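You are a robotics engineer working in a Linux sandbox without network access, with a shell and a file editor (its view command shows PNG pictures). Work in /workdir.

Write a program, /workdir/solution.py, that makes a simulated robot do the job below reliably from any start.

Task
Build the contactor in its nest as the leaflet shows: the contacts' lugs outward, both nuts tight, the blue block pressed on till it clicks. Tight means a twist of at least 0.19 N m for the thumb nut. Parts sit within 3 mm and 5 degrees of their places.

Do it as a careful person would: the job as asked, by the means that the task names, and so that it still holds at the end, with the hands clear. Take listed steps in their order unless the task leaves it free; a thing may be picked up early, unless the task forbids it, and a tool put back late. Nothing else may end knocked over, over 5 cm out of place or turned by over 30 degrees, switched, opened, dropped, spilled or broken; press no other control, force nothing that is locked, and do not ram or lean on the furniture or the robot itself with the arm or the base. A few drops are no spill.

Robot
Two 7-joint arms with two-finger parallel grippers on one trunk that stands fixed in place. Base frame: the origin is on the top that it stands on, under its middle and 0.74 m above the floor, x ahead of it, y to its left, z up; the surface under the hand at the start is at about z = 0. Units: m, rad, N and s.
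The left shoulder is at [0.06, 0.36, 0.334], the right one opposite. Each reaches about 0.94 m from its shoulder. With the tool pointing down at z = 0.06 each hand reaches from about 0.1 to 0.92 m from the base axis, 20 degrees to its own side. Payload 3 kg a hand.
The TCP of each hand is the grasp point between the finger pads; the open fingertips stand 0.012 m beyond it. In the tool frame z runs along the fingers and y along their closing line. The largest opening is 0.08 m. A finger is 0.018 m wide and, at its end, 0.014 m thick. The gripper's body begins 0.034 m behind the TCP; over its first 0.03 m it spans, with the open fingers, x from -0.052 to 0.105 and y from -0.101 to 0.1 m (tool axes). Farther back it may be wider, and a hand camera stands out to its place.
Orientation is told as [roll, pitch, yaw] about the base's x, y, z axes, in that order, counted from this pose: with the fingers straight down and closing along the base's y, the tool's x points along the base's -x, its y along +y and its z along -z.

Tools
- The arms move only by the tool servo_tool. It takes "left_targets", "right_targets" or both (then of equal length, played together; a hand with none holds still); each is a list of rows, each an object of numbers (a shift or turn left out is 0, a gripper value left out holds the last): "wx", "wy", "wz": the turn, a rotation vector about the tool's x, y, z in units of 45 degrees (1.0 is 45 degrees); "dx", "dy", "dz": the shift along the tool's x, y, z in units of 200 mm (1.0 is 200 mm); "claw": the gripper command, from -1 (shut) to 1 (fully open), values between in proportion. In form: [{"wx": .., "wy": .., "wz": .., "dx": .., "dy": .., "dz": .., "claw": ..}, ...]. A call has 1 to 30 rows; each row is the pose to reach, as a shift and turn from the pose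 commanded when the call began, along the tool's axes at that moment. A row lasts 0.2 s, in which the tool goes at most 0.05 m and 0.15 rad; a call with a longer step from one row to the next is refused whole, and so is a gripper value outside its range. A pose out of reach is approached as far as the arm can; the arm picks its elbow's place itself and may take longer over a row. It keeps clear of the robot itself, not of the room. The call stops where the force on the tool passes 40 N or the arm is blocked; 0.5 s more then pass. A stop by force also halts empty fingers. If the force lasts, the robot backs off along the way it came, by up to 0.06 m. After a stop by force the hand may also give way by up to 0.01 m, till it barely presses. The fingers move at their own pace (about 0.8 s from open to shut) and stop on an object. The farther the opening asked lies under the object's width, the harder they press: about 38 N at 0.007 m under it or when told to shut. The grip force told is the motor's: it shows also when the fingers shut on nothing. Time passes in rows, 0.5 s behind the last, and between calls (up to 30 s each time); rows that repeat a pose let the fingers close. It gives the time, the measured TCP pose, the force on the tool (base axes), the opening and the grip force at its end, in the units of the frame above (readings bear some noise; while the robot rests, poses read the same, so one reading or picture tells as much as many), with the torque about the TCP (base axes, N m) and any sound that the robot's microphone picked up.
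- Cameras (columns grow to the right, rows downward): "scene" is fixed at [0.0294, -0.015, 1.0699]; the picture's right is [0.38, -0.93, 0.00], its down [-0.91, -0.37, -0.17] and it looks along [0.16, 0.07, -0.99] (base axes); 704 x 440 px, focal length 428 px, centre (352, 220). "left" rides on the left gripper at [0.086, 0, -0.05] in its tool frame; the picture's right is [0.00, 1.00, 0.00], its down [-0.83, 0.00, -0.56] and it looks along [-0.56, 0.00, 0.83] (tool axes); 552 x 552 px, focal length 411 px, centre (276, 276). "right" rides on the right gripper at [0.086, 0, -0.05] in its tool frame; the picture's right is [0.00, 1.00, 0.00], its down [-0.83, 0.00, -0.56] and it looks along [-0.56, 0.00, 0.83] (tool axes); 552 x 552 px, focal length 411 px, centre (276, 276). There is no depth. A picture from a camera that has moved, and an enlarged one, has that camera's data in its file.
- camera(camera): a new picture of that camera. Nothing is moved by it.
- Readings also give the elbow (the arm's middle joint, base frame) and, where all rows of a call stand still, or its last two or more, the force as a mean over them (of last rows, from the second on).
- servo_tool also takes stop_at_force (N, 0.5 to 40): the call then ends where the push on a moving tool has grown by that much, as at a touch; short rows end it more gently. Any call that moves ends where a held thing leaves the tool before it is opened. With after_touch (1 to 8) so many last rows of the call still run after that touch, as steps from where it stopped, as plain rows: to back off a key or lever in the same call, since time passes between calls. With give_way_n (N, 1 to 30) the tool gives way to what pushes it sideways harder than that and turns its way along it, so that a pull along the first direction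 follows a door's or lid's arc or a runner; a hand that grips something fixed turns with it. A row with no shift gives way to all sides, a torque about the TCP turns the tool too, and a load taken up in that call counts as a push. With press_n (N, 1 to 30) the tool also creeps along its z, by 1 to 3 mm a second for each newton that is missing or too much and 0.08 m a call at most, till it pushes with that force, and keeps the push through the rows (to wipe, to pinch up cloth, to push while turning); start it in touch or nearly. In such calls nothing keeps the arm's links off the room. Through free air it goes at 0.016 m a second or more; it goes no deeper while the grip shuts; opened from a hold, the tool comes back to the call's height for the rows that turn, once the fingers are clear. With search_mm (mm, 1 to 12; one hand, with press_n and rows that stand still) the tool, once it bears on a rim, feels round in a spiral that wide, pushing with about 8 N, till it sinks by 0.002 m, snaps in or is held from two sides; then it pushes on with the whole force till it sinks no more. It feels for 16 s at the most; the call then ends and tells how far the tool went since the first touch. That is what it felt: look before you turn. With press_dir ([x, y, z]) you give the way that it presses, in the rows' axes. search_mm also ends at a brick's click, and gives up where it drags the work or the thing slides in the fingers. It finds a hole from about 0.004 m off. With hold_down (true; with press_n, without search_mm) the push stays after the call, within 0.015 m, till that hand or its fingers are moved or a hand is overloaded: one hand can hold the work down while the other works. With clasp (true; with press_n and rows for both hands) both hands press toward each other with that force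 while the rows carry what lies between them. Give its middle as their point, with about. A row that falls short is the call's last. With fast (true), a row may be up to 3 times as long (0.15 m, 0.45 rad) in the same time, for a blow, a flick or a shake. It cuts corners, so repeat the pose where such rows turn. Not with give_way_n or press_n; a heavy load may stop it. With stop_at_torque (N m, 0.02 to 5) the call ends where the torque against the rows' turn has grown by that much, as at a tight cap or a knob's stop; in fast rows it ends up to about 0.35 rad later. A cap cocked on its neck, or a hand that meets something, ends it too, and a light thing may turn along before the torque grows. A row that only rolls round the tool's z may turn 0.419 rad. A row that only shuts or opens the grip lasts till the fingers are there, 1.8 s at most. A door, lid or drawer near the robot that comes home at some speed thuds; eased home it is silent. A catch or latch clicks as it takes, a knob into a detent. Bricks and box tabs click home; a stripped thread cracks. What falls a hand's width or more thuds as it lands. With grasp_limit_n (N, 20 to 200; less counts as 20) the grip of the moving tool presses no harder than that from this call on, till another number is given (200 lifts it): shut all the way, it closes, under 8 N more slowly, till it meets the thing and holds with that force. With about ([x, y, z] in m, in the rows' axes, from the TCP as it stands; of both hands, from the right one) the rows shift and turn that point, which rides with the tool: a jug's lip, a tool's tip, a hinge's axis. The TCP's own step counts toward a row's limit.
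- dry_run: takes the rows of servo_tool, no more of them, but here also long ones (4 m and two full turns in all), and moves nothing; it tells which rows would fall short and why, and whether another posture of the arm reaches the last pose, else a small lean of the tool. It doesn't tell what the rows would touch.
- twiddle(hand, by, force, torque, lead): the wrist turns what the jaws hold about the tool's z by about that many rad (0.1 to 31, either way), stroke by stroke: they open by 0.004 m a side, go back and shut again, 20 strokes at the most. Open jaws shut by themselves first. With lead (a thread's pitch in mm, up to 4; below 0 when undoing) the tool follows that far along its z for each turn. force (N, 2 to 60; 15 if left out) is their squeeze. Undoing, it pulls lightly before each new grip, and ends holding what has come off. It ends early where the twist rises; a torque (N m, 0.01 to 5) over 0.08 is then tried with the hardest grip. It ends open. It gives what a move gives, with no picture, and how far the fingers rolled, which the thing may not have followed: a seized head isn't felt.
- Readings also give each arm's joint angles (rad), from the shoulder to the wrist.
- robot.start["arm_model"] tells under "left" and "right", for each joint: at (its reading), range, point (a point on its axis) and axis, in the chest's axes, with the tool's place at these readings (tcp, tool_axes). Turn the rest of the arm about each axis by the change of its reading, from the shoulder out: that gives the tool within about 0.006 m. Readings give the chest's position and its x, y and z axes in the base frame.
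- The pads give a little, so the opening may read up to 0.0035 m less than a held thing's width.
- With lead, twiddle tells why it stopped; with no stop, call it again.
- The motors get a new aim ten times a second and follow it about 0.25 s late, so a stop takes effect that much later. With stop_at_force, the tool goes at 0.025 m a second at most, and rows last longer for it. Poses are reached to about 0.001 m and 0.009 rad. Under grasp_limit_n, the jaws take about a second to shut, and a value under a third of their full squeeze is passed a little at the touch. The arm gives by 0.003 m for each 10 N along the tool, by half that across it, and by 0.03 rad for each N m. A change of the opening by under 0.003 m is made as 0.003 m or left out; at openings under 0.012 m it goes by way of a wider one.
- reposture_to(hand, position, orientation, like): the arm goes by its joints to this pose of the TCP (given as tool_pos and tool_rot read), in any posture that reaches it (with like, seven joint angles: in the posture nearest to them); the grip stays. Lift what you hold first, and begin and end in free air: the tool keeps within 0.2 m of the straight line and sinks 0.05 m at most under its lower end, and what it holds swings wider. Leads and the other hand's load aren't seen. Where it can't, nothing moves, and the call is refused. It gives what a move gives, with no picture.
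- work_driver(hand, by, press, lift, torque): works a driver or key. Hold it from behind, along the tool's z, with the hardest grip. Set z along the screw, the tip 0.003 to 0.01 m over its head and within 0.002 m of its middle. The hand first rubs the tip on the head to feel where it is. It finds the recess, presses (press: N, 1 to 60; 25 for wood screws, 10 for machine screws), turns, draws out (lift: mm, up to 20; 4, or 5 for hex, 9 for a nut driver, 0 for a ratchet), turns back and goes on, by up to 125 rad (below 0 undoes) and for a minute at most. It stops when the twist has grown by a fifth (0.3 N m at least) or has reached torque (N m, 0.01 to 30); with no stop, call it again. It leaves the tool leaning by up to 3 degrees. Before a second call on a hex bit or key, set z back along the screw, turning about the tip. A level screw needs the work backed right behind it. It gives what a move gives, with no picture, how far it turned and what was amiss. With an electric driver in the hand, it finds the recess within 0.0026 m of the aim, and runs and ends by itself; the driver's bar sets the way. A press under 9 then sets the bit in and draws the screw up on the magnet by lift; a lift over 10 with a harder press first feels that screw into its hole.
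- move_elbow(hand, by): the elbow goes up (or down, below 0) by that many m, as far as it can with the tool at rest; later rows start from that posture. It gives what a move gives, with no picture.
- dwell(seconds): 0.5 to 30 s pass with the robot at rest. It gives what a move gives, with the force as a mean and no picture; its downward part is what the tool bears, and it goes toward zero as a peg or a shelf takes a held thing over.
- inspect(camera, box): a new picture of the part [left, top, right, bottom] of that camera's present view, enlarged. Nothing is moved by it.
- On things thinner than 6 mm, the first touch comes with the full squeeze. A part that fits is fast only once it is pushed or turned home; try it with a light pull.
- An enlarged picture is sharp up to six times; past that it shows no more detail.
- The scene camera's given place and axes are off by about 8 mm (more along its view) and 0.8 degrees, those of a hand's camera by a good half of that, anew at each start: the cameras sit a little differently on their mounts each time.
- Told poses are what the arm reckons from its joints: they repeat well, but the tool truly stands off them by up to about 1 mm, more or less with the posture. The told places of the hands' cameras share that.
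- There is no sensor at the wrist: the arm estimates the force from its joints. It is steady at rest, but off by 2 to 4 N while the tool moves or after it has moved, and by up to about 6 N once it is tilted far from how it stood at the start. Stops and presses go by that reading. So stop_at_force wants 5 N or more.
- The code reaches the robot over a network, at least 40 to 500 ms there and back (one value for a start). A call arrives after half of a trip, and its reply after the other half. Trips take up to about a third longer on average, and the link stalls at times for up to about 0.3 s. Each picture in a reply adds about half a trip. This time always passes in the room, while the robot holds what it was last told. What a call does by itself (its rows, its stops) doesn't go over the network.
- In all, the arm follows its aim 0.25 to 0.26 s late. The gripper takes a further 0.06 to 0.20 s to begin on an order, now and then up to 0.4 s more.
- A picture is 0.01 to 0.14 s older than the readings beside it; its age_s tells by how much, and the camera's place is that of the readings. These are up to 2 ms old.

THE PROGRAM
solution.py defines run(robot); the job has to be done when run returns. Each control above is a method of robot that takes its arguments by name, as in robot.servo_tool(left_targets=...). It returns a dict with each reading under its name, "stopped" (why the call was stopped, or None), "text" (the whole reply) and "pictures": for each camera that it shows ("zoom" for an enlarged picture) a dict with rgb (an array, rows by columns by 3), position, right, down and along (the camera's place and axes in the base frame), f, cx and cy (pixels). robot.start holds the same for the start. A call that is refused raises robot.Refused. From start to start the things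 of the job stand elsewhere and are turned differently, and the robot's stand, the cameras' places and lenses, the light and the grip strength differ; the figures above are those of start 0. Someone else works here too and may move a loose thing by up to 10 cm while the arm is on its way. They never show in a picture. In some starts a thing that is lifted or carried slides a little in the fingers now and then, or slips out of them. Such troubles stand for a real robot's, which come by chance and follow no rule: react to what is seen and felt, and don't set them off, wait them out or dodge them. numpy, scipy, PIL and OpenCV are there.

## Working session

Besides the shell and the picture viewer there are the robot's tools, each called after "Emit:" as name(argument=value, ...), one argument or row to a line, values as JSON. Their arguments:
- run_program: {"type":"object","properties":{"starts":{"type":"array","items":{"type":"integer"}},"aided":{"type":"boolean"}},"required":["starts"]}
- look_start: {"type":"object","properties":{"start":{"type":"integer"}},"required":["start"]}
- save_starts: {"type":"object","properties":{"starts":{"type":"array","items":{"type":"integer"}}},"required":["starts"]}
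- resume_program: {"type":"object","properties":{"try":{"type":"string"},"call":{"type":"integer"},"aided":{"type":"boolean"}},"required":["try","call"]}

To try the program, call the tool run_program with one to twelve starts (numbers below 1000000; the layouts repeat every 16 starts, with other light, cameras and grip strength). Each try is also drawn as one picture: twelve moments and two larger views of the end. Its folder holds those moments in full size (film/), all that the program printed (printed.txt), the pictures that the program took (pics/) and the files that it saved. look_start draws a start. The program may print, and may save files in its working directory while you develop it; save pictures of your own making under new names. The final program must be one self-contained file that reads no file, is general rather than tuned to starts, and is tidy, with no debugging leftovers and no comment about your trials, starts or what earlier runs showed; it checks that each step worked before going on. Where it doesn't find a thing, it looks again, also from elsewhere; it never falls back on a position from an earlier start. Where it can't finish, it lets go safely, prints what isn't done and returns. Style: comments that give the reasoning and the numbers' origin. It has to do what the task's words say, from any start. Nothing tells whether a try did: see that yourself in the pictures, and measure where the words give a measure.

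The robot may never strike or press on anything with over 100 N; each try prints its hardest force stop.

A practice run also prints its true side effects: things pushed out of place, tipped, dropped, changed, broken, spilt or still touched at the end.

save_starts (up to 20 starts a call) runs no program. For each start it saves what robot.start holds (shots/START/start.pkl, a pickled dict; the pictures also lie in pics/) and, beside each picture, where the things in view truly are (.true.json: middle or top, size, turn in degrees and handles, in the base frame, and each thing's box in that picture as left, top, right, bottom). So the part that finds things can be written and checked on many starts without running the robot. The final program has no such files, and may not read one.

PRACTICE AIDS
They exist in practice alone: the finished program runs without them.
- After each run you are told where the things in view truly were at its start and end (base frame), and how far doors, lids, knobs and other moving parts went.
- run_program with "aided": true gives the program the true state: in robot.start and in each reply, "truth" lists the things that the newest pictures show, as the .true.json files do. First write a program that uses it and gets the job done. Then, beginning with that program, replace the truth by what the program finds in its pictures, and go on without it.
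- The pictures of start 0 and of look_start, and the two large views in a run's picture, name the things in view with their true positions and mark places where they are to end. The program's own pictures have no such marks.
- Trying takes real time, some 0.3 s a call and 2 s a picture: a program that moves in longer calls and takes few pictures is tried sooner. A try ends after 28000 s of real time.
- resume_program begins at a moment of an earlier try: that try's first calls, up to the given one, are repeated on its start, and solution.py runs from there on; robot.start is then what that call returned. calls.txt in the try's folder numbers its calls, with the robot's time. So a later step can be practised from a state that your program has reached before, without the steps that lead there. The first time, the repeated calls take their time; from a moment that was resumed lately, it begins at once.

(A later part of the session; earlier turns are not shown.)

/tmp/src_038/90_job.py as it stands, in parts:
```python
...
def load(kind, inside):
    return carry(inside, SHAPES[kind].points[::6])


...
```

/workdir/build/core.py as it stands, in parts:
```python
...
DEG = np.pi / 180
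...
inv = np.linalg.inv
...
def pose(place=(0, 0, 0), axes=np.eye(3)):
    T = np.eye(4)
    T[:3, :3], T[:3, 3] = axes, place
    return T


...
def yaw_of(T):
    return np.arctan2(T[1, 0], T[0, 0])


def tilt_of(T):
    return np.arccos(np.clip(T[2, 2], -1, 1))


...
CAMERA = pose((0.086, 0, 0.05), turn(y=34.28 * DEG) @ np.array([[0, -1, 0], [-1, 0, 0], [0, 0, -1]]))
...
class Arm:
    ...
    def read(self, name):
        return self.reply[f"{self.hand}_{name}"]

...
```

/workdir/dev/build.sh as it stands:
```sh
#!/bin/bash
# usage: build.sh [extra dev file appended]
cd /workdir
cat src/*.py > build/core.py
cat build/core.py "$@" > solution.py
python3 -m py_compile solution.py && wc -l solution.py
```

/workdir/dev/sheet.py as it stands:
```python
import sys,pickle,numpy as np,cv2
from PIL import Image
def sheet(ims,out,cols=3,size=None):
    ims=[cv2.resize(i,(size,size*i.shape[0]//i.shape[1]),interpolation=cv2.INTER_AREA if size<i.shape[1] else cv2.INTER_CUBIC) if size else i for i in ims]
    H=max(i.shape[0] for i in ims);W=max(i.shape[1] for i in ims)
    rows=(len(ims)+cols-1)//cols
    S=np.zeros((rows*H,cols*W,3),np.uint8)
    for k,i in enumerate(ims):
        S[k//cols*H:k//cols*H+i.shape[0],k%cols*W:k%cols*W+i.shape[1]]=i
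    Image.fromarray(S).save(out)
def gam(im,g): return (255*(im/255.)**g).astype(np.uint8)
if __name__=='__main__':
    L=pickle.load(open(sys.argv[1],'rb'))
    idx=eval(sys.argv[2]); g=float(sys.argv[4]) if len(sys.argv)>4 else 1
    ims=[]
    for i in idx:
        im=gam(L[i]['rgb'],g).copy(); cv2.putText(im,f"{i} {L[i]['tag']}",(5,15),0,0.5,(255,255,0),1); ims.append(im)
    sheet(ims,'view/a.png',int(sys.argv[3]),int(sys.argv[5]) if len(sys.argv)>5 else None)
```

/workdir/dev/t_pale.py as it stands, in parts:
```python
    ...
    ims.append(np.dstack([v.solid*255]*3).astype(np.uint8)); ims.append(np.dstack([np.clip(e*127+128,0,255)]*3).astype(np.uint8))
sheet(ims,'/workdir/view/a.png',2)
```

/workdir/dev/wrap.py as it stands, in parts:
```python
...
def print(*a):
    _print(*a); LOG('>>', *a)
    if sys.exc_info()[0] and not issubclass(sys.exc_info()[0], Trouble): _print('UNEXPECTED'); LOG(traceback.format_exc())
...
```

```bash
cd /workdir && dev/lg.sh 045_start92 "checkpoint\|held\| off " | cut -c1-150; sed -n 1,330p src/50_arm.py
```

```text
 1 PICK contact right (416,-77,0) 153d w 2.9 hand (423,-62,24) -27d -> (-30,-30,76) 0d drop 0.002 rest 0 0
 7 >> Setback: test: not seen
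 7 RECOVER at (421,-62,22) -28d gripping False
 10 new contact (414,-78,0) 152d rest 0 pic 4
 11 PICK contact right (421,17,0) -30d w 2.9 hand (413,3,24) -30d -> (-30,30,76) 180d drop 0.002 rest 0 0
 14 reconsider contact rest 0 pic 5
 17 >> Setback: test: not seen
 17 RECOVER at (411,3,23) -30d gripping False
 20 new contact (421,17,0) -31d rest 0 pic 6
 25 PICK contact left (317,-103,-0) 69d w 2.9 hand (333,-109,24) 69d -> (-30,-30,76) 0d drop 0.002 rest 0 0
 30 reconsider contact rest 0 pic 7
 33 >> Setback: test: not seen
 33 RECOVER at (333,-109,24) 69d gripping False
 36 gone contact (359,-157,0) -83d pic 8
 36 new contact (317,-101,0) 70d rest 0 pic 8
 36 new contact (356,-158,0) -82d rest 0 pic 8
 38 PICK contact left (140,-113,-0) -102d w 2.9 hand (124,-109,24) 78d -> MAT (140,-120,0) 120d drop None rest 0 0
 41 reconsider contact rest 0 pic 9
 46 took 0.6 0.4 1.0 -0.2 -0.0 0.2 z 0.5 sup 0.89 open 2.1 pic 10
 58 PICK contact left (356,-158,0) -82d w 2.9 hand (340,-160,24) 98d -> (-30,30,76) 180d drop 0.002 rest 0 0
 61 reconsider contact rest 0 pic 13
 63 reconsider contact rest 0 pic 14
 67 took 1.3 0.4 0.6 0.1 0.1 0.4 z 0.8 sup 0.84 open 2.1 pic 15
 82 left 1.8
 85 SITS contact 0.7 -0.4 0.4 0.1 -0.3 -0.3 sup 0.89 0.78 0.55 0.40 0.38 pic 22
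 85 END real 103 cpu 10
# -------------------------------------------------------------------- arms
# The hand's frame is the tool's, turned over so that z points up the hand.  An
# upright hand is then flat(x, y, z, yaw), and yaw tells where its camera is.

# The camera's pose on the hand, as the robot's description gives it.
CAMERA = pose((0.086, 0, 0.05), turn(y=34.28 * DEG) @ np.array([[0, -1, 0], [-1, 0, 0], [0, 0, -1]]))
ROW_NAMES = ("dx", "dy", "dz", "wx", "wy", "wz")
ROW_UNITS = np.array([0.2, -0.2, -0.2, 45 * DEG, -45 * DEG, -45 * DEG])
WIDE = 80       # the jaws' largest opening; all openings are in mm
# The force reading is off by up to 4 N in motion, so a lighter touch would be a false alarm.
TOUCH = 6
# The arms' feet and the camera's post, as x, y and the radius within which the robot lets no part of a hand come.
PILLARS = np.array([(0.06, 0.36, 0.097), (0.06, -0.36, 0.097), (0, 0, 0.024)])
UTMOST = 1.05                               # the strain past which a pose is not worth a dry run
SHARES = np.linspace(0, 1, 41)[:, None]     # the stages of a way, from its start to its end
# Points all over the hand: a few to keep off the pillars, and many (without the fingers) to keep off the things.
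BULK = np.vstack([skin(palm_model() + finger_model(30), 30), flange_points(84, 105, 135, 15)])
PALM = np.vstack([skin(palm_model(), 8), flange_points(84, 105, 125, 10), flange_points(110, 135, 250, 10)])


@lru_cache(None)
def finger_shape(opening):
    """What the fingers hide in a picture; a little bulkier than they are."""
    return Shape(finger_model(opening, 1.5), 50)


def between(start, goal, stride=0.047, swing=0.14):
    """Poses on the straight way to goal, no farther apart than a row may go."""
    step = untwist(inv(start) @ goal)
    count = max(1, int(np.ceil(max(norm(step[:3]) / stride, norm(step[3:]) / swing))))
    return [start @ twist(step * (i + 1) / count) for i in range(count)]


def off_pillars(poses, points):
    """For each pose, how far these points of the hand keep from the pillars."""
    places = points @ poses[:, :2, :3].transpose(0, 2, 1) + poses[:, None, :2, 3]
    return (norm(places[:, :, None] - PILLARS[:, :2], axis=3) - PILLARS[:, 2]).min((1, 2))


class Arm:
    def __init__(self, robot, hand):
        self.robot, self.hand, self.side = robot, hand, 1 if hand == "left" else -1
        self.reply = robot.start
        self.shoulder = np.add(robot.start["chest position"], robot.start["arm_model"][hand]["point"][1])
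        self.aim = self.told()          # the pose last commanded, from which rows count
        self.mount = np.eye(4)          # how the camera truly sits, against how it is told to
        self.slack = np.eye(4)          # what the last look at the frame said the told pose is off by
        # High over its own side: out of the other arm's way, and of its camera's.
        self.home = flat(0.4, 0.38 * self.side, 0.68, np.pi)
        self.parked = False
        self.sounds = []                # what the microphone has picked up since it was last cleared

    def read(self, name):
        return self.reply[f"{self.hand}_{name}"]

    def told(self):
        axes = Rotation.from_euler("xyz", self.read("tool_rot")).as_matrix() @ turn(z=np.pi)
        return pose(self.read("tool_pos"), axes)

    @property
    def opening(self):
        return self.read("opening") / MM

    def steps(self, poses):
        """Shifts and turns from the present aim; a turn counts on past half a circle, as the robot takes it."""
        steps = [np.zeros(6)]
        for T in poses:
            step = untwist(inv(self.aim) @ T)
            other = np.r_[step[:3], step[3:] - 2 * np.pi * unit(step[3:])]
            steps.append(min(step, other, key=lambda choice: norm(choice - steps[-1])))
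        return np.array(steps)

    def rows(self, poses, opening=None):
        """The fingers wait for three rows, as a way begins by rising clear."""
        rows = [dict(zip(ROW_NAMES, step.tolist())) for step in self.steps(poses)[1:] / ROW_UNITS]
        if opening is not None:
            for row in rows[min(3, len(rows) - 1):]:
                row["claw"] = float(np.clip(2 * opening / WIDE - 1, -1, 1))
        return {f"{self.hand}_targets": rows}

    def call(self, tool, **arguments):
        try:
            self.reply = getattr(self.robot, tool)(**arguments)
        except self.robot.Refused as refusal:
            raise Trouble(f"the {self.hand} arm refused {tool}: {refusal}") from refusal

    def servo(self, poses, opening=None, **options):
        """Plays rows; gives why they were stopped, or None."""
        self.call("servo_tool", **self.rows(poses, opening), **options)
        self.parked = False
        self.sounds.append(str(self.reply.get("heard")))
        stopped, short = self.reply["stopped"], "out of reach" in self.reply["text"]
        self.aim = self.told() if stopped or short else poses[-1]
        if short and not stopped and self.miss(poses[-1]) > 5:
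            raise OutOfReach(f"the {self.hand} arm fell short of its aim")
        return stopped

    def miss(self, T):
        """How far the hand is off a pose, in mm; 0.6 degrees count as one."""
        step = untwist(inv(T) @ self.told())
        return max(norm(step[:3]) / MM, norm(step[3:]) / (0.6 * DEG))

    def move(self, waypoints, opening=None, stride=0.047, **options):
        poses = [T for a, b in zip([self.aim, *waypoints], waypoints) for T in between(a, b, stride)]
        poses.append(poses[-1])         # a row to settle in, as a picture often follows
        while poses:
            # A call takes 30 rows; far from its first pose their turns grow, and one over 0.15 rad is refused.
            fitting = norm(np.diff(self.steps(poses[:30])[:, 3:], axis=0), axis=1) < 0.149
            count = int(np.cumprod(fitting).sum())
            stopped, poses = self.servo(poses[:count], opening, **options), poses[count:]
            if stopped:
                raise Trouble(f"the {self.hand} arm stopped on its way: {stopped}")
        if self.miss(self.aim) > 1.7:       # it lags where a joint has far to go
            self.servo([self.aim] * 5)

    def eased(self, goal, drifts):
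        """Where the robot itself is in the way of a goal, moves it away by the least of these drifts that will do."""
        if off_pillars(goal[None], BULK)[0] >= 0.08:
            return goal
        place = goal[:2, 3]
        away = unit(place - min(PILLARS[:, :2], key=lambda pillar: norm(place - pillar)))
        goals = (flat(*drift * MM * away) @ goal for drift in (0, *drifts))
        return next((T for T in goals if self.can(between(self.aim, T, 0.02))), goal)

    def rise(self, height, stride=0.047):
        self.move([self.eased(raised(self.aim, height), (12, 25, 50))], stride=stride)

    def feel(self, goal, stride=1.6 * MM, force=TOUCH):
        """Goes slowly to goal, or till it touches something; gives why it stopped, or None."""
        poses = between(self.aim, goal, stride, 0.04)
        return first(self.servo(poses[i:i + 30], stop_at_force=force) for i in range(0, len(poses), 30))

    def corrected(self, now, wanted):
        """The aim that takes the hand from where it is seen to where it is wanted.

        The motors' aims lie on a grid of 1 mm and half a degree, so only whole steps tell truly.
        """
        shift = np.round((wanted[:3, 3] - now[:3, 3]) / MM) * MM
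        swing = np.round(untwist(wanted @ inv(now))[3:] / (0.5 * DEG)) * 0.5 * DEG
        return pose(self.aim[:3, 3] + shift, turn(*swing) @ self.aim[:3, :3])

    def grip(self, opening):
        return self.servo([self.aim], opening)

    def push(self, force):
        """Presses down, and eases off again by as much as the arm gave: 0.3 mm for each newton."""
        resting = self.read("wrist_force")[2]
        self.servo([self.aim] * 15, press_n=force)
        self.aim = self.told()
        self.servo([raised(self.aim, max(0.0, self.read("wrist_force")[2] - resting) * 0.3 * MM)] * 3)
        self.aim = self.told()

    def clicked(self):
        return any(word in sound for sound in self.sounds for word in ("snap", "click"))

    def grope(self):
        """Feels round for the way on, with a light push, where a held part bears on a rim."""
        self.servo([self.aim] * 3, press_n=8, search_mm=2)
        self.aim = self.told()

    def screw(self, angle, torque, squeeze):
        """Turns a nut on an M5 stud (pitch 0.8 mm); says whether the twist rose to this torque."""
        self.call("twiddle", hand=self.hand, by=angle, force=squeeze, torque=torque, lead=np.copysign(0.8, angle))
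        self.aim = self.told()
        return "rose to the torque" in str(self.reply["stopped"])

    def can(self, poses, opening=None):
        """Asks the robot whether the arm can follow these poses without meeting its limits or itself."""
        try:
            return f"{self.hand} hand would fall short" not in self.robot.dry_run(**self.rows(poses, opening))
        except self.robot.Refused:
            return False

    def unwind(self):
        """Takes the arm home by its joints, to its plain posture, so that its elbow cannot drift from job to job."""
        # On such a way the hand may sink 0.05 m, and the leaflet is 0.27 m high.
        if self.aim[2, 3] < 0.39:
            self.rise(0.4 - self.aim[2, 3])
        self.call("reposture_to", hand=self.hand, position=self.home[:3, 3].tolist(), orientation=[0, 0, 0],
                  like=[-0.03, -0.45, 0, 1.6, 0, 1.99, -0.05])
        self.aim, self.parked = self.told(), True

    def view(self, picture):
        view = View(picture, self.mount)
        view.arm = self
        view.fingers = [Thing("fingers", self.seen(view), shape=finger_shape(round(self.opening)))]
        return view

    def seen(self, view):
        """The hand's pose in a view; the camera's pose is told more steadily than the tool's."""
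        return view.T @ inv(CAMERA @ self.mount)

    def look(self):
        return self.view(self.robot.camera(camera=self.hand)["pictures"][self.hand])

    def look_closely(self):
        """The whole view at twice the size, put together from its enlarged quarters."""
        tiles = [[self.robot.inspect(camera=self.hand, box=[x, y, x + 276, y + 276])["pictures"]["zoom"]
                  for x in (0, 276)] for y in (0, 276)]
        return self.view({**tiles[0][0], "rgb": np.vstack([np.hstack([tile["rgb"] for tile in row]) for row in tiles])})

    def wrists(self, poses):
        """Where the wrist joint is for these poses, and the last joint's angle from the middle of its range.

        By the arm's model the joint is 0.207 m up the hand and 0.088 m to its side.
        """
        ahead, up, place = poses[:, :3, 0], poses[:, :3, 2], poses[:, :3, 3]
        inward = unit(np.cross(up, np.cross(self.shoulder - place, up)))
        roll = self.side * np.arctan2((np.cross(inward, ahead) * up).sum(1), (inward * ahead).sum(1))
        return place + 0.207 * up + 0.088 * inward, wrap(roll + 0.785)

    def undersides(self, poses):
        """Points 70 mm under the middle of the wrist and of the forearm, which bulges some 80 mm to its side."""
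        wrists = self.wrists(poses)[0]
        upward = unit(self.shoulder + (0, 0, 0.35) - wrists)
        across = unit(np.cross(poses[:, :3, 2], wrists - poses[:, :3, 3]))
        middles = np.array([wrists + a * across + b * upward for a in span(2, 0.04) for b in (0, 0.06, 0.12)])
        return middles - (0, 0, 0.07)

    def strain(self, poses):
        """How near each pose is to the arm's limits, or to the robot itself: 0 is easy, 1 is hard, UTMOST the limit.

        By the arm's model the wrist is 0.19 to 0.72 m from the shoulder, and rolls 2.86 rad either way.
        """
        poses = np.array(poses)
        wrists, roll = self.wrists(poses)
        stretch = abs(norm(wrists - self.shoulder, axis=1) - 0.456) / 0.25
        # The robot keeps a forearm 75 mm from the post's axis.
        forearms = wrists[:, :2] + SHARES[::2, None] * (self.shoulder - wrists)[:, :2]
        room = np.minimum(off_pillars(poses, BULK), norm(forearms, axis=2).min(0) - 0.075)
        return np.max([stretch, abs(roll) / 2.75, 1 - room / 0.2 + 0.05 * (room < 0)], axis=0)
```

```bash
cd /workdir && dev/build.sh && awk 'length>120' solution.py | wc -l && python -m pyflakes solution.py 2>&1 | head; grep -n -i "debug\|truth\|open(\|pickle\|imwrite\|\bstarts\b\|\bruns\b\|tried\|TODO\|print(" solution.py | cut -c1-170; md5sum solution.py; cp solution.py /tmp/solution_final1.py
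```

```text
2426 solution.py
0
python3.13: No module named pyflakes
226:    """The magnet frame as it stands in the nest, 6 mm over the mat; x runs from wall to wall."""
317:    """A tent board; x runs along its ridge."""
880:    size, rough, starts = norm(SHAPES[kind].high - SHAPES[kind].low) / MM, [], []
890:        if all(norm(untwist(inv(other.T) @ thing.T) / spread(10, 10, 10, 25, 25, 25)) > 1 for other in starts):
891:            starts.append(thing)
892:        if len(starts) == 20:
894:    return max((pinned(views, thing, known) for thing in starts), key=rating_of, default=(0, None))
1326:    # Round parts are tried every 20 degrees; for a tight spot, also in between.
1862:        self.failures = Counter()       # grips that went wrong, so that others are tried next
1958:        """A plan that moves one of these parts, or what is in its way; the usual grips are tried first."""
1986:        print("Setback:", trouble)
2228:        """Runs the nut down its stud with a light twist."""
2422:        print("The contactor is built.")
2425:        print(f"Not finished: {trouble}.  Not built in: {left}.")
a9d795dea2fe6b50c49a73008bb40178  solution.py
```

Emit:
run_program(
  starts=[96,97,98,99,100,101,102,103],
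)

```text
start 96: the program ran to its end; ended at 1288 s after 738 calls; force stops 0; side effects: none; picture: runs/046_start96/film.png
truly, at the start (base frame, m): magnet coil middle [0.3, 0.317, 0.014], turned -12.0 degrees; return spring middle [0.442, 0.133, 0.007], turned -48.0 degrees; contact carrier middle [0.239, 0.444, 0.02], turned 132.0 degrees; contact bridge middle [0.369, -0.081, 0.006], turned 96.0 degrees; contact bridge middle [0.366, -0.15, 0.006], turned -35.0 degrees; contact bridge middle [0.251, -0.18, 0.006], turned 157.0 degrees; terminal rail middle [0.078, 0.163, 0.011], turned 91.0 degrees; fixed contact middle [0.12, 0.059, 0.01], turned 20.0 degrees; fixed contact middle [0.181, -0.248, 0.01], turned 59.0 degrees; fixed contact middle [0.154, -0.035, 0.01], turned -130.0 degrees; terminal rail middle [0.382, 0.448, 0.011], turned 160.0 degrees; fixed contact middle [0.396, 0.031, 0.01], turned 64.0 degrees; fixed contact middle [0.301, 0.011, 0.01], turned 18.0 degrees; fixed contact middle [0.335, -0.288, 0.01], turned 68.0 degrees; arc chute middle [0.412, 0.276, 0.02], turned 110.0 degrees; thumb nut middle [0.097, -0.078, 0.007], turned -80.0 degrees
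truly, at the end (base frame, m): contact bridge middle [0.301, 0.15, 0.089], turned 89.0 degrees; contact bridge middle [0.3, 0.12, 0.089], turned -91.0 degrees; terminal rail middle [0.27, 0.15, 0.077], turned 90.0 degrees; fixed contact middle [0.269, 0.12, 0.086], turned -91.0 degrees; fixed contact middle [0.269, 0.18, 0.086], turned -90.0 degrees; fixed contact middle [0.269, 0.151, 0.086], turned -90.0 degrees; terminal rail middle [0.33, 0.15, 0.077], turned 90.0 degrees; fixed contact middle [0.332, 0.149, 0.085], turned 90.0 degrees; fixed contact middle [0.331, 0.119, 0.085], turned 89.0 degrees; fixed contact middle [0.332, 0.179, 0.085], turned 89.0 degrees; arc chute middle [0.301, 0.15, 0.095], turned 89.0 degrees; thumb nut middle [0.301, 0.208, 0.115], turned -150.0 degrees; thumb nut middle [0.3, 0.092, 0.115], turned 93.0 degrees; auxiliary block middle [0.301, 0.15, 0.121], turned -91.0 degrees
The contactor is built.

start 97: the program ran to its end; ended at 1284 s after 682 calls; force stops 0; side effects: none; picture: runs/046_start97/film.png
truly, at the start (base frame, m): magnet coil middle [0.228, 0.242, 0.014], turned 78.0 degrees; contact carrier middle [0.309, 0.139, 0.02], turned -171.0 degrees; contact bridge middle [0.14, 0.133, 0.006], turned 23.0 degrees; contact bridge middle [0.398, -0.153, 0.006], turned 138.0 degrees; contact bridge middle [0.195, -0.06, 0.006], turned 13.0 degrees; terminal rail middle [0.271, 0.403, 0.011], turned 5.0 degrees; fixed contact middle [0.464, -0.279, 0.01], turned -138.0 degrees; fixed contact middle [0.288, -0.133, 0.01], turned 110.0 degrees; terminal rail middle [0.529, 0.276, 0.011], turned 15.0 degrees; fixed contact middle [0.327, -0.224, 0.01], turned -117.0 degrees; fixed contact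 middle [0.424, -0.094, 0.01], turned -18.0 degrees; fixed contact middle [0.208, -0.404, 0.01], turned -109.0 degrees; arc chute middle [0.417, 0.14, 0.02], turned 75.0 degrees; thumb nut middle [0.253, -0.196, 0.007], turned -112.0 degrees; thumb nut middle [0.278, -0.26, 0.007], turned -177.0 degrees; auxiliary block middle [0.437, -0.212, 0.013], turned 175.0 degrees
truly, at the end (base frame, m): contact bridge middle [0.299, -0.03, 0.089], turned -90.0 degrees; terminal rail middle [0.33, 0.001, 0.077], turned 90.0 degrees; fixed contact middle [0.269, 0.03, 0.085], turned -90.0 degrees; fixed contact middle [0.331, 0.031, 0.086], turned 90.0 degrees; fixed contact middle [0.331, 0.001, 0.086], turned 90.0 degrees; terminal rail middle [0.27, 0.001, 0.077], turned -90.0 degrees; fixed contact middle [0.269, -0.029, 0.085], turned -90.0 degrees; fixed contact middle [0.269, 0.0, 0.085], turned -91.0 degrees; fixed contact middle [0.332, -0.029, 0.086], turned 90.0 degrees; arc chute middle [0.3, 0.001, 0.095], turned 90.0 degrees; thumb nut middle [0.3, -0.058, 0.115], turned -179.0 degrees; thumb nut middle [0.3, 0.058, 0.115], turned 111.0 degrees; auxiliary block middle [0.3, 0.001, 0.121], turned 90.0 degrees
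Setback: the right arm stopped on its way: stopped in row 5 (right hand): the held thing left the tool; the commanded pose is now the measured one
The contactor is built.

start 98: the program ran to its end; ended at 1278 s after 653 calls; force stops 0; side effects: none; picture: runs/046_start98/film.png
truly, at the start (base frame, m): magnet coil middle [0.417, 0.327, 0.014], turned -18.0 degrees; return spring middle [0.394, 0.081, 0.007], turned -88.0 degrees; contact carrier middle [0.108, 0.214, 0.02], turned 100.0 degrees; contact bridge middle [0.448, -0.237, 0.006], turned 48.0 degrees; contact bridge middle [0.343, -0.218, 0.006], turned 97.0 degrees; contact bridge middle [0.188, -0.266, 0.006], turned 83.0 degrees; terminal rail middle [0.227, 0.334, 0.011], turned 110.0 degrees; fixed contact middle [0.178, 0.109, 0.01], turned -171.0 degrees; fixed contact middle [0.136, 0.015, 0.01], turned -167.0 degrees; fixed contact middle [0.407, -0.122, 0.01], turned -145.0 degrees; terminal rail middle [0.251, 0.204, 0.011], turned 166.0 degrees; fixed contact middle [0.255, -0.377, 0.01], turned 102.0 degrees; fixed contact middle [0.184, -0.207, 0.01], turned -129.0 degrees; fixed contact middle [0.405, -0.068, 0.01], turned 75.0 degrees; arc chute middle [0.39, 0.199, 0.02], turned 60.0 degrees; thumb nut middle [0.523, -0.242, 0.007], turned -80.0 degrees
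truly, at the end (base frame, m): contact carrier middle [0.3, 0.051, 0.074], turned 90.0 degrees; contact bridge middle [0.299, 0.081, 0.089], turned 91.0 degrees; contact bridge middle [0.299, 0.021, 0.089], turned 90.0 degrees; contact bridge middle [0.3, 0.051, 0.089], turned 90.0 degrees; terminal rail middle [0.33, 0.05, 0.077], turned 90.0 degrees; fixed contact middle [0.268, 0.081, 0.085], turned -90.0 degrees; fixed contact middle [0.269, 0.05, 0.085], turned -91.0 degrees; fixed contact middle [0.33, 0.08, 0.086], turned 90.0 degrees; terminal rail middle [0.27, 0.05, 0.077], turned -90.0 degrees; fixed contact middle [0.33, 0.05, 0.086], turned 90.0 degrees; fixed contact middle [0.269, 0.02, 0.085], turned -91.0 degrees; fixed contact middle [0.331, 0.02, 0.086], turned 91.0 degrees; arc chute middle [0.299, 0.05, 0.095], turned 90.0 degrees; thumb nut middle [0.3, 0.108, 0.115], turned -146.0 degrees; thumb nut middle [0.3, -0.008, 0.115], turned 169.0 degrees; auxiliary block middle [0.299, 0.05, 0.121], turned -90.0 degrees
The contactor is built.

start 99: the program ran to its end; ended at 1191 s after 672 calls; force stops 0; side effects: none; picture: runs/046_start99/film.png
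truly, at the start (base frame, m): magnet coil middle [0.516, 0.261, 0.014], turned 5.0 degrees; return spring middle [0.321, 0.117, 0.007], turned -125.0 degrees; contact carrier middle [0.121, -0.027, 0.02], turned 84.0 degrees; contact bridge middle [0.217, -0.407, 0.006], turned -79.0 degrees; contact bridge middle [0.273, -0.227, 0.006], turned 174.0 degrees; contact bridge middle [0.209, -0.256, 0.006], turned -62.0 degrees; terminal rail middle [0.288, 0.267, 0.011], turned -107.0 degrees; fixed contact middle [0.406, -0.108, 0.01], turned -145.0 degrees; fixed contact middle [0.319, -0.189, 0.01], turned 154.0 degrees; fixed contact middle [0.269, -0.351, 0.01], turned 67.0 degrees; terminal rail middle [0.418, 0.19, 0.011], turned -72.0 degrees; fixed contact middle [0.369, -0.369, 0.01], turned 33.0 degrees; fixed contact middle [0.399, -0.26, 0.01], turned -88.0 degrees; fixed contact middle [0.372, -0.196, 0.01], turned 178.0 degrees; arc chute middle [0.119, 0.132, 0.02], turned -180.0 degrees; thumb nut middle [0.426, -0.447, 0.007], turned 121.0 degrees
truly, at the end (base frame, m): terminal rail middle [0.33, -0.05, 0.077], turned -90.0 degrees; fixed contact middle [0.27, -0.02, 0.085], turned -89.0 degrees; fixed contact middle [0.331, -0.02, 0.086], turned 90.0 degrees; fixed contact middle [0.332, -0.079, 0.086], turned 89.0 degrees; terminal rail middle [0.271, -0.049, 0.077], turned -90.0 degrees; fixed contact middle [0.331, -0.049, 0.086], turned 90.0 degrees; fixed contact middle [0.269, -0.049, 0.085], turned -90.0 degrees; fixed contact middle [0.269, -0.079, 0.085], turned -91.0 degrees; arc chute middle [0.301, -0.049, 0.095], turned -90.0 degrees; thumb nut middle [0.3, 0.008, 0.115], turned 65.0 degrees; thumb nut middle [0.3, -0.108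, 0.115], turned 107.0 degrees; auxiliary block middle [0.301, -0.049, 0.121], turned 90.0 degrees
The contactor is built.

start 100: the program ran to its end; ended at 1677 s after 834 calls; force stops 0; side effects: none; picture: runs/046_start100/film.png
truly, at the start (base frame, m): magnet coil middle [0.458, 0.103, 0.014], turned -66.0 degrees; return spring middle [0.426, 0.015, 0.007], turned -73.0 degrees; contact carrier middle [0.26, 0.304, 0.02], turned -75.0 degrees; contact bridge middle [0.224, -0.189, 0.006], turned 115.0 degrees; contact bridge middle [0.246, -0.261, 0.006], turned 107.0 degrees; contact bridge middle [0.404, -0.061, 0.006], turned -109.0 degrees; terminal rail middle [0.055, 0.173, 0.011], turned -83.0 degrees; fixed contact middle [0.19, -0.314, 0.01], turned -128.0 degrees; fixed contact middle [0.474, -0.121, 0.01], turned -88.0 degrees; fixed contact middle [0.31, -0.107, 0.01], turned 130.0 degrees; terminal rail middle [0.216, 0.421, 0.011], turned -31.0 degrees; fixed contact middle [0.145, -0.084, 0.01], turned -143.0 degrees; fixed contact middle [0.132, 0.039, 0.01], turned 147.0 degrees; fixed contact middle [0.472, -0.057, 0.01], turned 45.0 degrees; arc chute middle [0.391, 0.37, 0.02], turned -156.0 degrees; thumb nut middle [0.086, -0.197, 0.007], turned -88.0 degrees
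truly, at the end (base frame, m): contact carrier middle [0.3, 0.1, 0.074], turned -90.0 degrees; contact bridge middle [0.3, 0.13, 0.089], turned -90.0 degrees; contact bridge middle [0.3, 0.07, 0.089], turned 90.0 degrees; contact bridge middle [0.3, 0.1, 0.089], turned -90.0 degrees; terminal rail middle [0.33, 0.1, 0.077], turned -90.0 degrees; fixed contact middle [0.27, 0.13, 0.085], turned -90.0 degrees; fixed contact middle [0.269, 0.1, 0.085], turned -90.0 degrees; fixed contact middle [0.331, 0.07, 0.086], turned 89.0 degrees; terminal rail middle [0.27, 0.1, 0.077], turned 90.0 degrees; fixed contact middle [0.269, 0.07, 0.085], turned -91.0 degrees; fixed contact middle [0.331, 0.099, 0.086], turned 90.0 degrees; fixed contact middle [0.33, 0.13, 0.086], turned 90.0 degrees; arc chute middle [0.3, 0.1, 0.095], turned -89.0 degrees; thumb nut middle [0.3, 0.158, 0.115], turned -139.0 degrees; thumb nut middle [0.3, 0.042, 0.115], turned 149.0 degrees; auxiliary block middle [0.3, 0.1, 0.121], turned -90.0 degrees
Setback: the left arm stopped on its way: stopped in row 5 (left hand): the held thing left the tool; the commanded pose is now the measured one
The contactor is built.

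start 101: the program ran to its end; ended at 1854 s after 1002 calls; force stops 0; side effects: none; picture: runs/046_start101/film.png
truly, at the start (base frame, m): magnet coil middle [0.279, 0.227, 0.014], turned -14.0 degrees; return spring middle [0.106, -0.236, 0.007], turned -95.0 degrees; contact carrier middle [0.11, 0.067, 0.02], turned -51.0 degrees; contact bridge middle [0.228, -0.349, 0.006], turned -150.0 degrees; contact bridge middle [0.3, -0.472, 0.006], turned 73.0 degrees; contact bridge middle [0.403, -0.252, 0.006], turned -21.0 degrees; terminal rail middle [0.173, -0.035, 0.011], turned 153.0 degrees; fixed contact middle [0.396, -0.467, 0.01], turned -98.0 degrees; fixed contact middle [0.42, -0.531, 0.01], turned -161.0 degrees; fixed contact middle [0.353, -0.135, 0.01], turned -39.0 degrees; terminal rail middle [0.29, 0.11, 0.011], turned 82.0 degrees; fixed contact middle [0.161, -0.159, 0.01], turned -177.0 degrees; fixed contact middle [0.372, -0.59, 0.01], turned -96.0 degrees; fixed contact middle [0.243, -0.66, 0.01], turned 42.0 degrees; arc chute middle [0.353, -0.072, 0.02], turned -180.0 degrees; thumb nut middle [0.23, -0.509, 0.007], turned 107.0 degrees
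truly, at the end (base frame, m): terminal rail middle [0.22, -0.2, 0.077], turned 90.0 degrees; fixed contact middle [0.218, -0.2, 0.086], turned -90.0 degrees; fixed contact middle [0.281, -0.23, 0.085], turned 90.0 degrees; fixed contact middle [0.219, -0.17, 0.086], turned -91.0 degrees; terminal rail middle [0.28, -0.2, 0.077], turned 90.0 degrees; fixed contact middle [0.281, -0.17, 0.085], turned 90.0 degrees; fixed contact middle [0.281, -0.2, 0.085], turned 90.0 degrees; fixed contact middle [0.218, -0.23, 0.086], turned -91.0 degrees; arc chute middle [0.25, -0.201, 0.095], turned -90.0 degrees; thumb nut middle [0.25, -0.258, 0.115], turned 94.0 degrees; thumb nut middle [0.25, -0.142, 0.115], turned -153.0 degrees; auxiliary block middle [0.25, -0.201, 0.121], turned -91.0 degrees
Setback: the left arm stopped on its way: stopped in row 2 (left hand): the arm was blocked (arm near the robot's body); the commanded pose is now the measured one
Setback: the fingers closed to 0.0 mm on the contact
The contactor is built.

start 102: the program ran to its end; ended at 1267 s after 716 calls; force stops 0; side effects: none; picture: runs/046_start102/film.png
truly, at the start (base frame, m): magnet coil middle [0.027, 0.215, 0.014], turned -93.0 degrees; return spring middle [0.446, 0.031, 0.007], turned -146.0 degrees; contact carrier middle [0.186, 0.1, 0.02], turned 85.0 degrees; contact bridge middle [0.47, -0.196, 0.006], turned 12.0 degrees; contact bridge middle [0.456, -0.063, 0.006], turned -68.0 degrees; contact bridge middle [0.238, -0.321, 0.006], turned 19.0 degrees; terminal rail middle [0.422, 0.122, 0.011], turned 8.0 degrees; fixed contact middle [0.352, -0.267, 0.01], turned -164.0 degrees; fixed contact middle [0.206, 0.003, 0.01], turned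 58.0 degrees; fixed contact middle [0.211, -0.141, 0.01], turned -133.0 degrees; terminal rail middle [0.43, 0.352, 0.011], turned -93.0 degrees; fixed contact middle [0.304, -0.343, 0.01], turned 4.0 degrees; fixed contact middle [0.414, -0.32, 0.01], turned -173.0 degrees; fixed contact middle [0.151, -0.071, 0.01], turned 151.0 degrees; arc chute middle [0.404, 0.211, 0.02], turned -161.0 degrees; thumb nut middle [0.471, -0.343, 0.007], turned 4.0 degrees
truly, at the end (base frame, m): magnet coil middle [0.301, 0.0, 0.026], turned -90.0 degrees; contact carrier middle [0.3, 0.0, 0.074], turned 90.0 degrees; contact bridge middle [0.3, 0.031, 0.089], turned -90.0 degrees; contact bridge middle [0.3, 0.0, 0.089], turned -89.0 degrees; contact bridge middle [0.3, -0.029, 0.089], turned 90.0 degrees; terminal rail middle [0.27, -0.001, 0.077], turned 90.0 degrees; fixed contact middle [0.269, -0.001, 0.086], turned -91.0 degrees; fixed contact middle [0.269, 0.029, 0.086], turned -90.0 degrees; fixed contact middle [0.269, -0.03, 0.086], turned -90.0 degrees; terminal rail middle [0.33, 0.0, 0.077], turned -90.0 degrees; fixed contact middle [0.331, 0.03, 0.085], turned 90.0 degrees; fixed contact middle [0.331, 0.001, 0.085], turned 90.0 degrees; fixed contact middle [0.331, -0.029, 0.085], turned 90.0 degrees; arc chute middle [0.301, -0.001, 0.095], turned 90.0 degrees; thumb nut middle [0.3, 0.058, 0.115], turned -40.0 degrees; thumb nut middle [0.3, -0.058, 0.115], turned -80.0 degrees
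The contactor is built.

start 103: the program ran to its end; ended at 1220 s after 723 calls; force stops 0; side effects: none; picture: runs/046_start103/film.png
truly, at the start (base frame, m): magnet coil middle [0.29, 0.213, 0.014], turned 29.0 degrees; contact carrier middle [0.138, 0.17, 0.02], turned 20.0 degrees; contact bridge middle [0.191, -0.173, 0.006], turned 18.0 degrees; contact bridge middle [0.459, -0.131, 0.006], turned -51.0 degrees; contact bridge middle [0.444, 0.089, 0.006], turned 93.0 degrees; terminal rail middle [0.262, 0.373, 0.011], turned -90.0 degrees; fixed contact middle [0.201, -0.01, 0.01], turned -168.0 degrees; fixed contact middle [0.507, -0.352, 0.01], turned -89.0 degrees; fixed contact middle [0.445, 0.017, 0.01], turned -165.0 degrees; terminal rail middle [0.416, 0.394, 0.011], turned -160.0 degrees; fixed contact middle [0.387, -0.165, 0.01], turned 0.0 degrees; fixed contact middle [0.384, 0.069, 0.01], turned 1.0 degrees; fixed contact middle [0.15, 0.097, 0.01], turned 130.0 degrees; arc chute middle [0.439, 0.185, 0.02], turned -78.0 degrees; thumb nut middle [0.213, -0.102, 0.007], turned -96.0 degrees; thumb nut middle [0.394, -0.074, 0.007], turned 47.0 degrees
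truly, at the end (base frame, m): contact carrier middle [0.3, 0.051, 0.074], turned 91.0 degrees; contact bridge middle [0.301, 0.021, 0.089], turned 90.0 degrees; contact bridge middle [0.3, 0.051, 0.089], turned -90.0 degrees; contact bridge middle [0.299, 0.081, 0.089], turned 91.0 degrees; terminal rail middle [0.27, 0.05, 0.077], turned -90.0 degrees; fixed contact middle [0.269, 0.079, 0.086], turned -90.0 degrees; fixed contact middle [0.269, 0.05, 0.086], turned -90.0 degrees; fixed contact middle [0.331, 0.021, 0.085], turned 91.0 degrees; terminal rail middle [0.33, 0.051, 0.077], turned -90.0 degrees; fixed contact middle [0.331, 0.051, 0.085], turned 91.0 degrees; fixed contact middle [0.268, 0.02, 0.086], turned -91.0 degrees; fixed contact middle [0.331, 0.081, 0.085], turned 90.0 degrees; arc chute middle [0.3, 0.051, 0.095], turned -90.0 degrees; thumb nut middle [0.3, 0.108, 0.115], turned -164.0 degrees; thumb nut middle [0.3, -0.008, 0.115], turned -22.0 degrees; auxiliary block middle [0.3, 0.051, 0.121], turned 89.0 degrees
Setback: no clear way to the block
The contactor is built.
```

```bash
cd /workdir && ls runs/046_start101; cat runs/046_start101/printed.txt; grep -n -i "block\|stop" runs/046_start101/calls.txt | head; head -3 runs/046_start101/calls.txt; grep -l "was blocked" runs/*/dev.log runs/*/printed.txt | head -20
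```

```text
calls.txt
film
film.png
pics
printed.txt
solution.py
Setback: the left arm stopped on its way: stopped in row 2 (left hand): the arm was blocked (arm near the robot's body); the commanded pose is now the measured one
Setback: the fingers closed to 0.0 mm on the contact
The contactor is built.
1 1.4 s servo_tool
2 4.1 s reposture_to
3 4.2 s dry_run
runs/023_start1/dev.log
runs/023_start3/dev.log
runs/034_start36/dev.log
runs/006_start7/printed.txt
runs/046_start101/printed.txt
```

View /workdir/runs/046_start101/film.png

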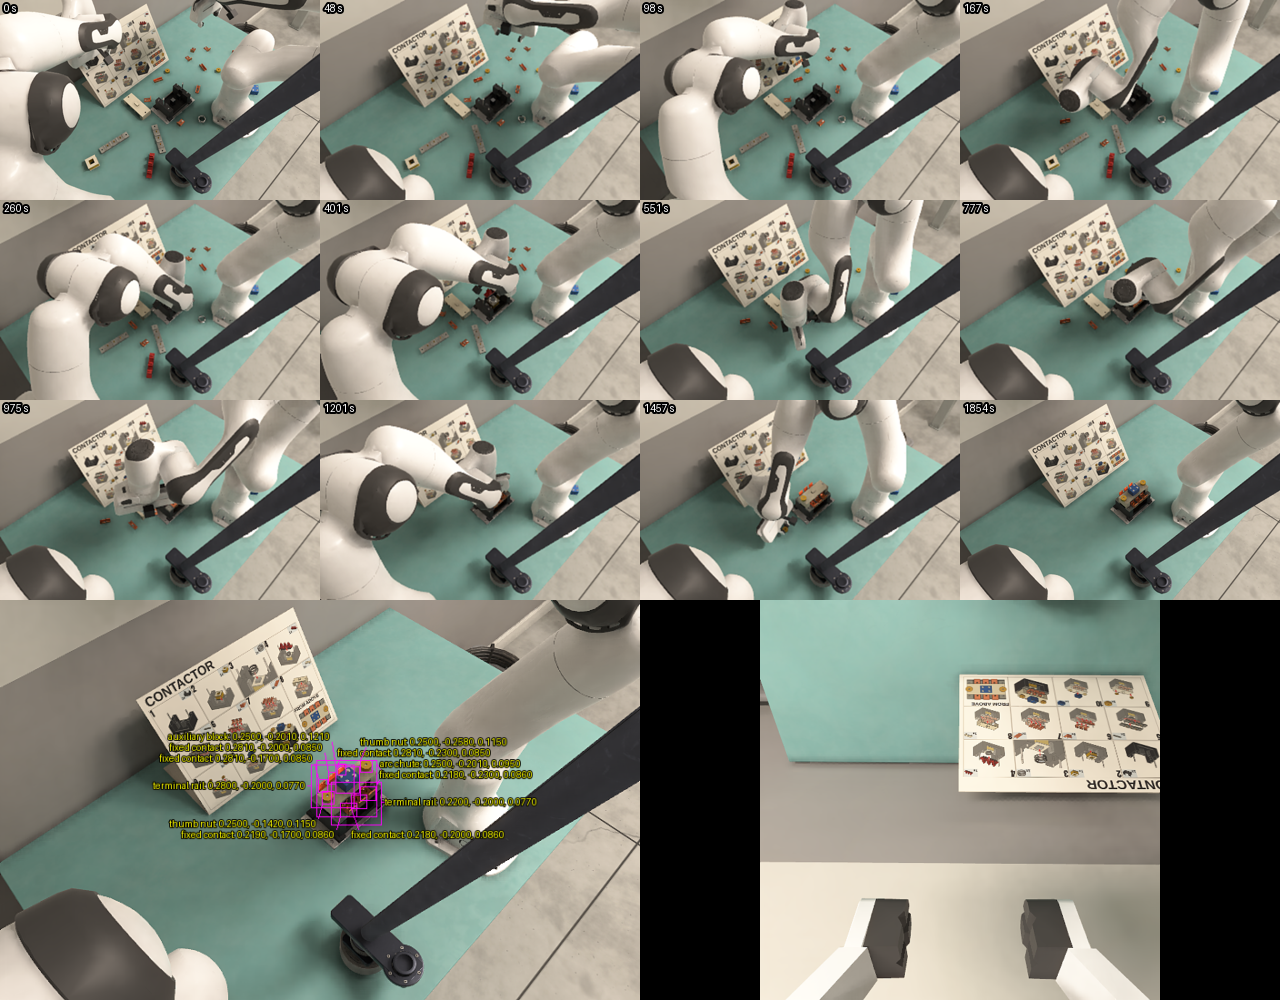

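```bash
cd /workdir && python - <<'E'
exec(open('/workdir/dev/h.py').read())
run='/workdir/runs/046_start101'
fs=sorted(glob.glob(f'{run}/pics/*.png'),key=lambda f:int(os.path.basename(f).split('_')[0]))
out=[]
for f in fs:
    b=os.path.basename(f)
    if 'zoom' in b or 'scene' in b: continue
    p=json.load(open(f[:-4]+'.json'))
    axes = np.array([p["right"], p["down"], p["along"]]).T
    T=pose(p['position'],axes)@inv(CAMERA)
    n=int(b.split('_')[0])
    if 'left' in b and n>60: out.append(f"{n}:({T[0,3]*1e3:.0f},{T[1,3]*1e3:.0f},{T[2,3]*1e3:.0f}){yaw_of(T)/DEG:.0f}"+(f"t{tilt_of(T)/DEG:.0f}" if tilt_of(T)>0.1 else ''))
print(' '.join(out))
E
grep -h -B3 -A3 "was blocked" runs/034_start36/dev.log runs/023_start1/dev.log runs/023_start3/dev.log | cut -c1-170
```

```text
66:(224,-145,204)119 70:(329,-136,263)39 73:(296,-239,206)-41 81:(404,-250,65)159 86:(402,-251,17)159 90:(399,81,42)150 96:(399,80,57)149 102:(158,-144,64)-177t15 108:(157,-141,26)-177t15 113:(197,39,50)180t15 120:(199,37,66)179t15 199:(361,290,66)90 203:(360,288,35)89 208:(249,-191,94)90 210:(249,-192,88)90 212:(250,-193,82)90 215:(249,-193,47)90 219:(250,-193,110)90 224:(105,-231,65)100t27 231:(105,-231,71)100t27 236:(106,-231,66)90t27 242:(106,-231,18)90t27 248:(481,125,45)90t27 254:(481,125,59)90t27 258:(482,122,66)80 262:(480,120,15)80 266:(249,-197,79)50 269:(250,-198,69)50 271:(250,-198,65)50 273:(250,-199,55)50 276:(250,-198,94)50 316:(400,242,65)90 320:(399,241,29)90 326:(247,-197,149)90 328:(250,-199,95)90 330:(249,-199,91)90 332:(250,-198,91)90 334:(250,-198,83)90 338:(250,-198,166)90 342:(290,111,65)-8 347:(290,112,28)-8 351:(280,-198,128)-0 353:(280,-198,109)0 355:(280,-198,105)-0 357:(280,-199,94)0 360:(280,-198,142)0 364:(173,-33,65)63 370:(173,-34,28)63 375:(221,-198,127)0 377:(219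,-199,109)-0 379:(220,-199,105)-0 381:(219,-199,104)-0 383:(219,-199,94)-0 387:(219,-199,143)-0 392:(362,-9,66)120 396:(364,-7,24)120 400:(203,-167,128)90 402:(203,-169,120)89 404:(203,-169,115)89 406:(203,-168,102)89 410:(202,-168,143)89 414:(201,38,65)179 420:(201,37,24)179 425:(296,-166,128)90 427:(297,-168,119)90 429:(296,-168,114)90 431:(296,-167,102)90 434:(296,-168,144)90 467:(186,-30,66)59 472:(185,-31,23)59 477:(204,-198,127)90 479:(203,-197,120)90 481:(202,-198,114)90 483:(203,-198,102)90 488:(203,-198,144)90 523:(388,-143,65)150 527:(387,-144,24)150 531:(296,-197,127)90 534:(297,-198,119)89 536:(297,-198,115)90 538:(297,-198,103)90 541:(297,-197,144)90 574:(220,-1,65)-180 578:(221,-2,25)-180 582:(295,-228,128)90 584:(298,-228,121)91 586:(297,-228,116)91 589:(297,-228,104)91 593:(298,-228,143)91 594:(298,-228,143)91 634:(215,-196,156)-180 637:(214,-199,148)-179 642:(211,-200,155)-179 650:(210,-201,170)-179 742:(188,-4,65)-30 746:(188,-4,24)-30 750:(203,-227,128)90 752:(203,-227,120)90 754:(203,-227,116)90 756:(203,-227,103)90 760:(203,-227,143)90 764:(298,2,66)90 769:(298,2,17)90 773:(249,-168,126)90 775:(249,-168,119)90 777:(251,-168,113)90 779:(249,-168,114)90 781:(251,-167,114)90 784:(250,-169,108)90 786:(250,-169,103)90 789:(250,-168,140)90 794:(399,80,65)150 798:(399,77,18)150 802:(250,-198,125)90 804:(250,-197,121)90 806:(250,-199,116)90 808:(251,-198,116)90 810:(250,-198,109)90 812:(250,-198,104)90 816:(250,-198,141)90 850:(180,-18,65)120 855:(179,-19,17)120 860:(250,-227,126)90 862:(251,-226,119)90 865:(251,-228,115)90 867:(251,-227,114)90 869:(251,-227,109)90 871:(251,-227,103)90 875:(251,-227,141)90 879:(354,-72,65)0 883:(353,-70,35)0 887:(250,-197,168)90 889:(250,-198,163)90 891:(250,-198,157)90 894:(250,-199,111)90 898:(250,-199,183)90 902:(408,-320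,65)160 906:(409,-321,18)160 910:(250,-140,152)150 912:(250,-140,146)150 914:(250,-141,141)150 917:(250,-141,132)150 920:(250,-140,131)-121 923:(249,-140,127)-122 927:(250,-140,126)37 930:(250,-141,125)-42 935:(251,-142,167)-47 967:(239,-19,65)40 971:(240,-19,18)40 975:(250,-255,152)30 977:(250,-257,146)29 979:(250,-257,140)29 981:(250,-257,131)29 984:(249,-257,129)-111 987:(250,-257,129)9 991:(249,-257,126)70 994:(250,-257,126)-15 997:(249,-256,127)-71 1003:(250,-258,167)-53 1040:(178,-18,65)30 1044:(180,-18,24)30 1048:(249,-197,156)90 1050:(250,-199,148)89 1052:(250,-197,142)90 1054:(250,-199,133)89 1061:(250,-198,167)89
 698    held 0.4 0.1 0.9 -0.1 -0.1 0.0 sup 0.94 open 23.9 pic 201
 698       off -0.4 -0.2 5.3 -0.1 -0.1 -0.0 frame sup 0.78 F [0.3, 1.2, 0.5]
 698    left 5.3
 699    [twiddle stopped: the arm was blocked (arm near the robot's body); the commanded pose is now the measured on]
 699    screw (31, 0.08, 15) False 2.793 z 131.4
 700    SITS nut 0.4 0.1 5.6 0.3 -0.2 0.0 sup 0.32 0.27 0.27 0.30 0.92 0.96 0.98 pic 202
 702    screw (31, 0.08, 15) False 10.14 z 135.6
--
 157 ===== nut (1,)
 159 PICK nut left (278,-260,-0) 0d w 24.4 hand (278,-256,17) 90d tilt 30 -> MAT (213,-260,11) 90d tilt 80 drop None rest 0 1
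 162    reconsider nut rest 0 pic 53
 163    [servo_tool stopped: stopped in row 2 (left hand): the arm was blocked (forearm on something outside); the comm]
 163 TROUBLE the left arm stopped on its way: stopped in row 2 (left hand): the arm was blocked (forearm on something outside); the commanded pose is now the measured one
 163 RECOVER at (278,-256,35) 90d tilt 30 gripping False
 169 PICK nut left (278,-259,0) -0d w 24.4 hand (278,-255,18) 90d tilt 30 -> MAT (213,-260,11) 90d tilt 80 drop None rest 0 1
 172    reconsider nut rest 0 pic 55
 173    [servo_tool stopped: stopped in row 2 (left hand): the arm was blocked (forearm on something outside); the comm]
 173 TROUBLE the left arm stopped on its way: stopped in row 2 (left hand): the arm was blocked (forearm on something outside); the commanded pose is now the measured one
 173 RECOVER at (277,-257,34) 90d tilt 30 gripping False
 177 --- righting [(0, '(254,-196,0) -0d'), (0, '(278,-258,0) -0d')]
 177 --- after [(0, '(254,-196,0) -0d'), (0, '(278,-258,0) -0d')]
--
  67    reconsider contact rest 0 pic 28
  71    took -0.4 -0.3 0.1 1.2 -0.1 -1.8 z -0.0 sup 0.92 open 2.4 pic 29
  76    held -0.5 -0.3 -0.1 1.2 -0.2 -1.8 sup 0.73 open 2.4 pic 30
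  77    [servo_tool stopped: stopped in row 5 (left hand): the arm was blocked; the commanded pose is now the measured ]
  80    gone contact (409,-324,10) -32d tilt 90 pic 31
  80    new contact (408,-335,10) 164d tilt 90 rest 4 pic 31
  80 --- righting [(0, '(366,-370,-0) 33d'), (0, '(405,-109,0) -145d'), (0, '(371,-197,0) 178d'), (0, '(317,-190,0) 155d'), (0, '(399,-260,-0) -88d'), (4, '(408,-335,10) 
```

```bash
cd /workdir && python - <<'E'
exec(open('/workdir/dev/h.py').read())
run='/workdir/runs/046_start101'
fs=sorted(glob.glob(f'{run}/pics/*.png'),key=lambda f:int(os.path.basename(f).split('_')[0]))
out=[];ims=[]
for f in fs:
    b=os.path.basename(f); n=int(b.split('_')[0])
    if not 540<n<745: continue
    p=json.load(open(f[:-4]+'.json'))
    axes = np.array([p["right"], p["down"], p["along"]]).T
    T=pose(p['position'],axes)@inv(CAMERA)
    out.append(f"{b[:-4]}:({T[0,3]*1e3:.0f},{T[1,3]*1e3:.0f},{T[2,3]*1e3:.0f}){yaw_of(T)/DEG:.0f}"+(f"t{tilt_of(T)/DEG:.0f}" if tilt_of(T)>0.1 else ''))
    if 588<n<700 and 'zoom' not in b:
        im=cv2.resize(gam(np.array(Image.open(f).convert('RGB')),0.7),(400,400),interpolation=cv2.INTER_AREA); cv2.putText(im,b[:-4],(5,15),0,0.5,(255,255,0),1); ims.append(im)
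print(' '.join(out)); print(len(ims))
sheet(ims[:16],'/workdir/view/a.png',4)
E
```

```text
541_left:(297,-197,144)90 552_right:(414,-515,66)-161 556_right:(415,-516,24)-161 561_right:(220,-4,49)-180 566_right:(220,-3,65)-180 574_left:(220,-1,65)-180 578_left:(221,-2,25)-180 582_left:(295,-228,128)90 584_left:(298,-228,121)91 586_left:(297,-228,116)91 589_left:(297,-228,104)91 593_left:(298,-228,143)91 594_left:(298,-228,143)91 601_zoom:(293,-198,262)-180t34 602_zoom:(293,-198,262)-180t34 603_zoom:(293,-198,262)-180t34 604_zoom:(293,-198,262)-180t34 607_right:(255,-199,169)-175t15 610_right:(251,-194,169)-95t15 613_right:(225,-163,162)-55t34 617_right:(255,-199,217)-175t15 620_right:(250,-194,217)-95t15 623_right:(226,-164,208)-55t34 634_left:(215,-196,156)-180 637_left:(214,-199,148)-179 642_left:(211,-200,155)-179 650_left:(210,-201,170)-179 658_zoom:(255,-204,261)180t34 659_zoom:(255,-204,261)180t34 660_zoom:(255,-204,261)180t34 661_zoom:(255,-204,261)180t34 664_right:(255,-198,217)-175t15 668_right:(250,-194,216)-95t15 671_right:(226,-164,208)-55t34 674_right:(255,-198,170)-175t15 677_right:(251,-194,169)-95t15 680_right:(226,-164,162)-55t34 687_zoom:(322,452,462)-180t34 688_zoom:(322,452,462)-180t34 689_zoom:(322,452,462)-180t34 690_zoom:(322,452,462)-180t34 693_zoom:(321,151,460)180t35 694_zoom:(321,151,460)180t35 695_zoom:(321,151,460)180t35 696_zoom:(321,151,460)180t35 702_zoom:(323,-150,461)-180t34 703_zoom:(323,-150,461)-180t34 704_zoom:(323,-150,461)-180t34 705_zoom:(323,-150,461)-180t34 708_zoom:(324,-450,462)-180t34 709_zoom:(324,-450,462)-180t34 710_zoom:(324,-450,462)-180t34 711_zoom:(324,-450,462)-180t34 717_right:(255,-674,67)-138 719_right:(254,-671,37)-137 723_right:(254,-671,24)-137 729_right:(188,-6,50)-30 734_right:(188,-6,65)-30 742_left:(188,-4,65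)-30
19
```

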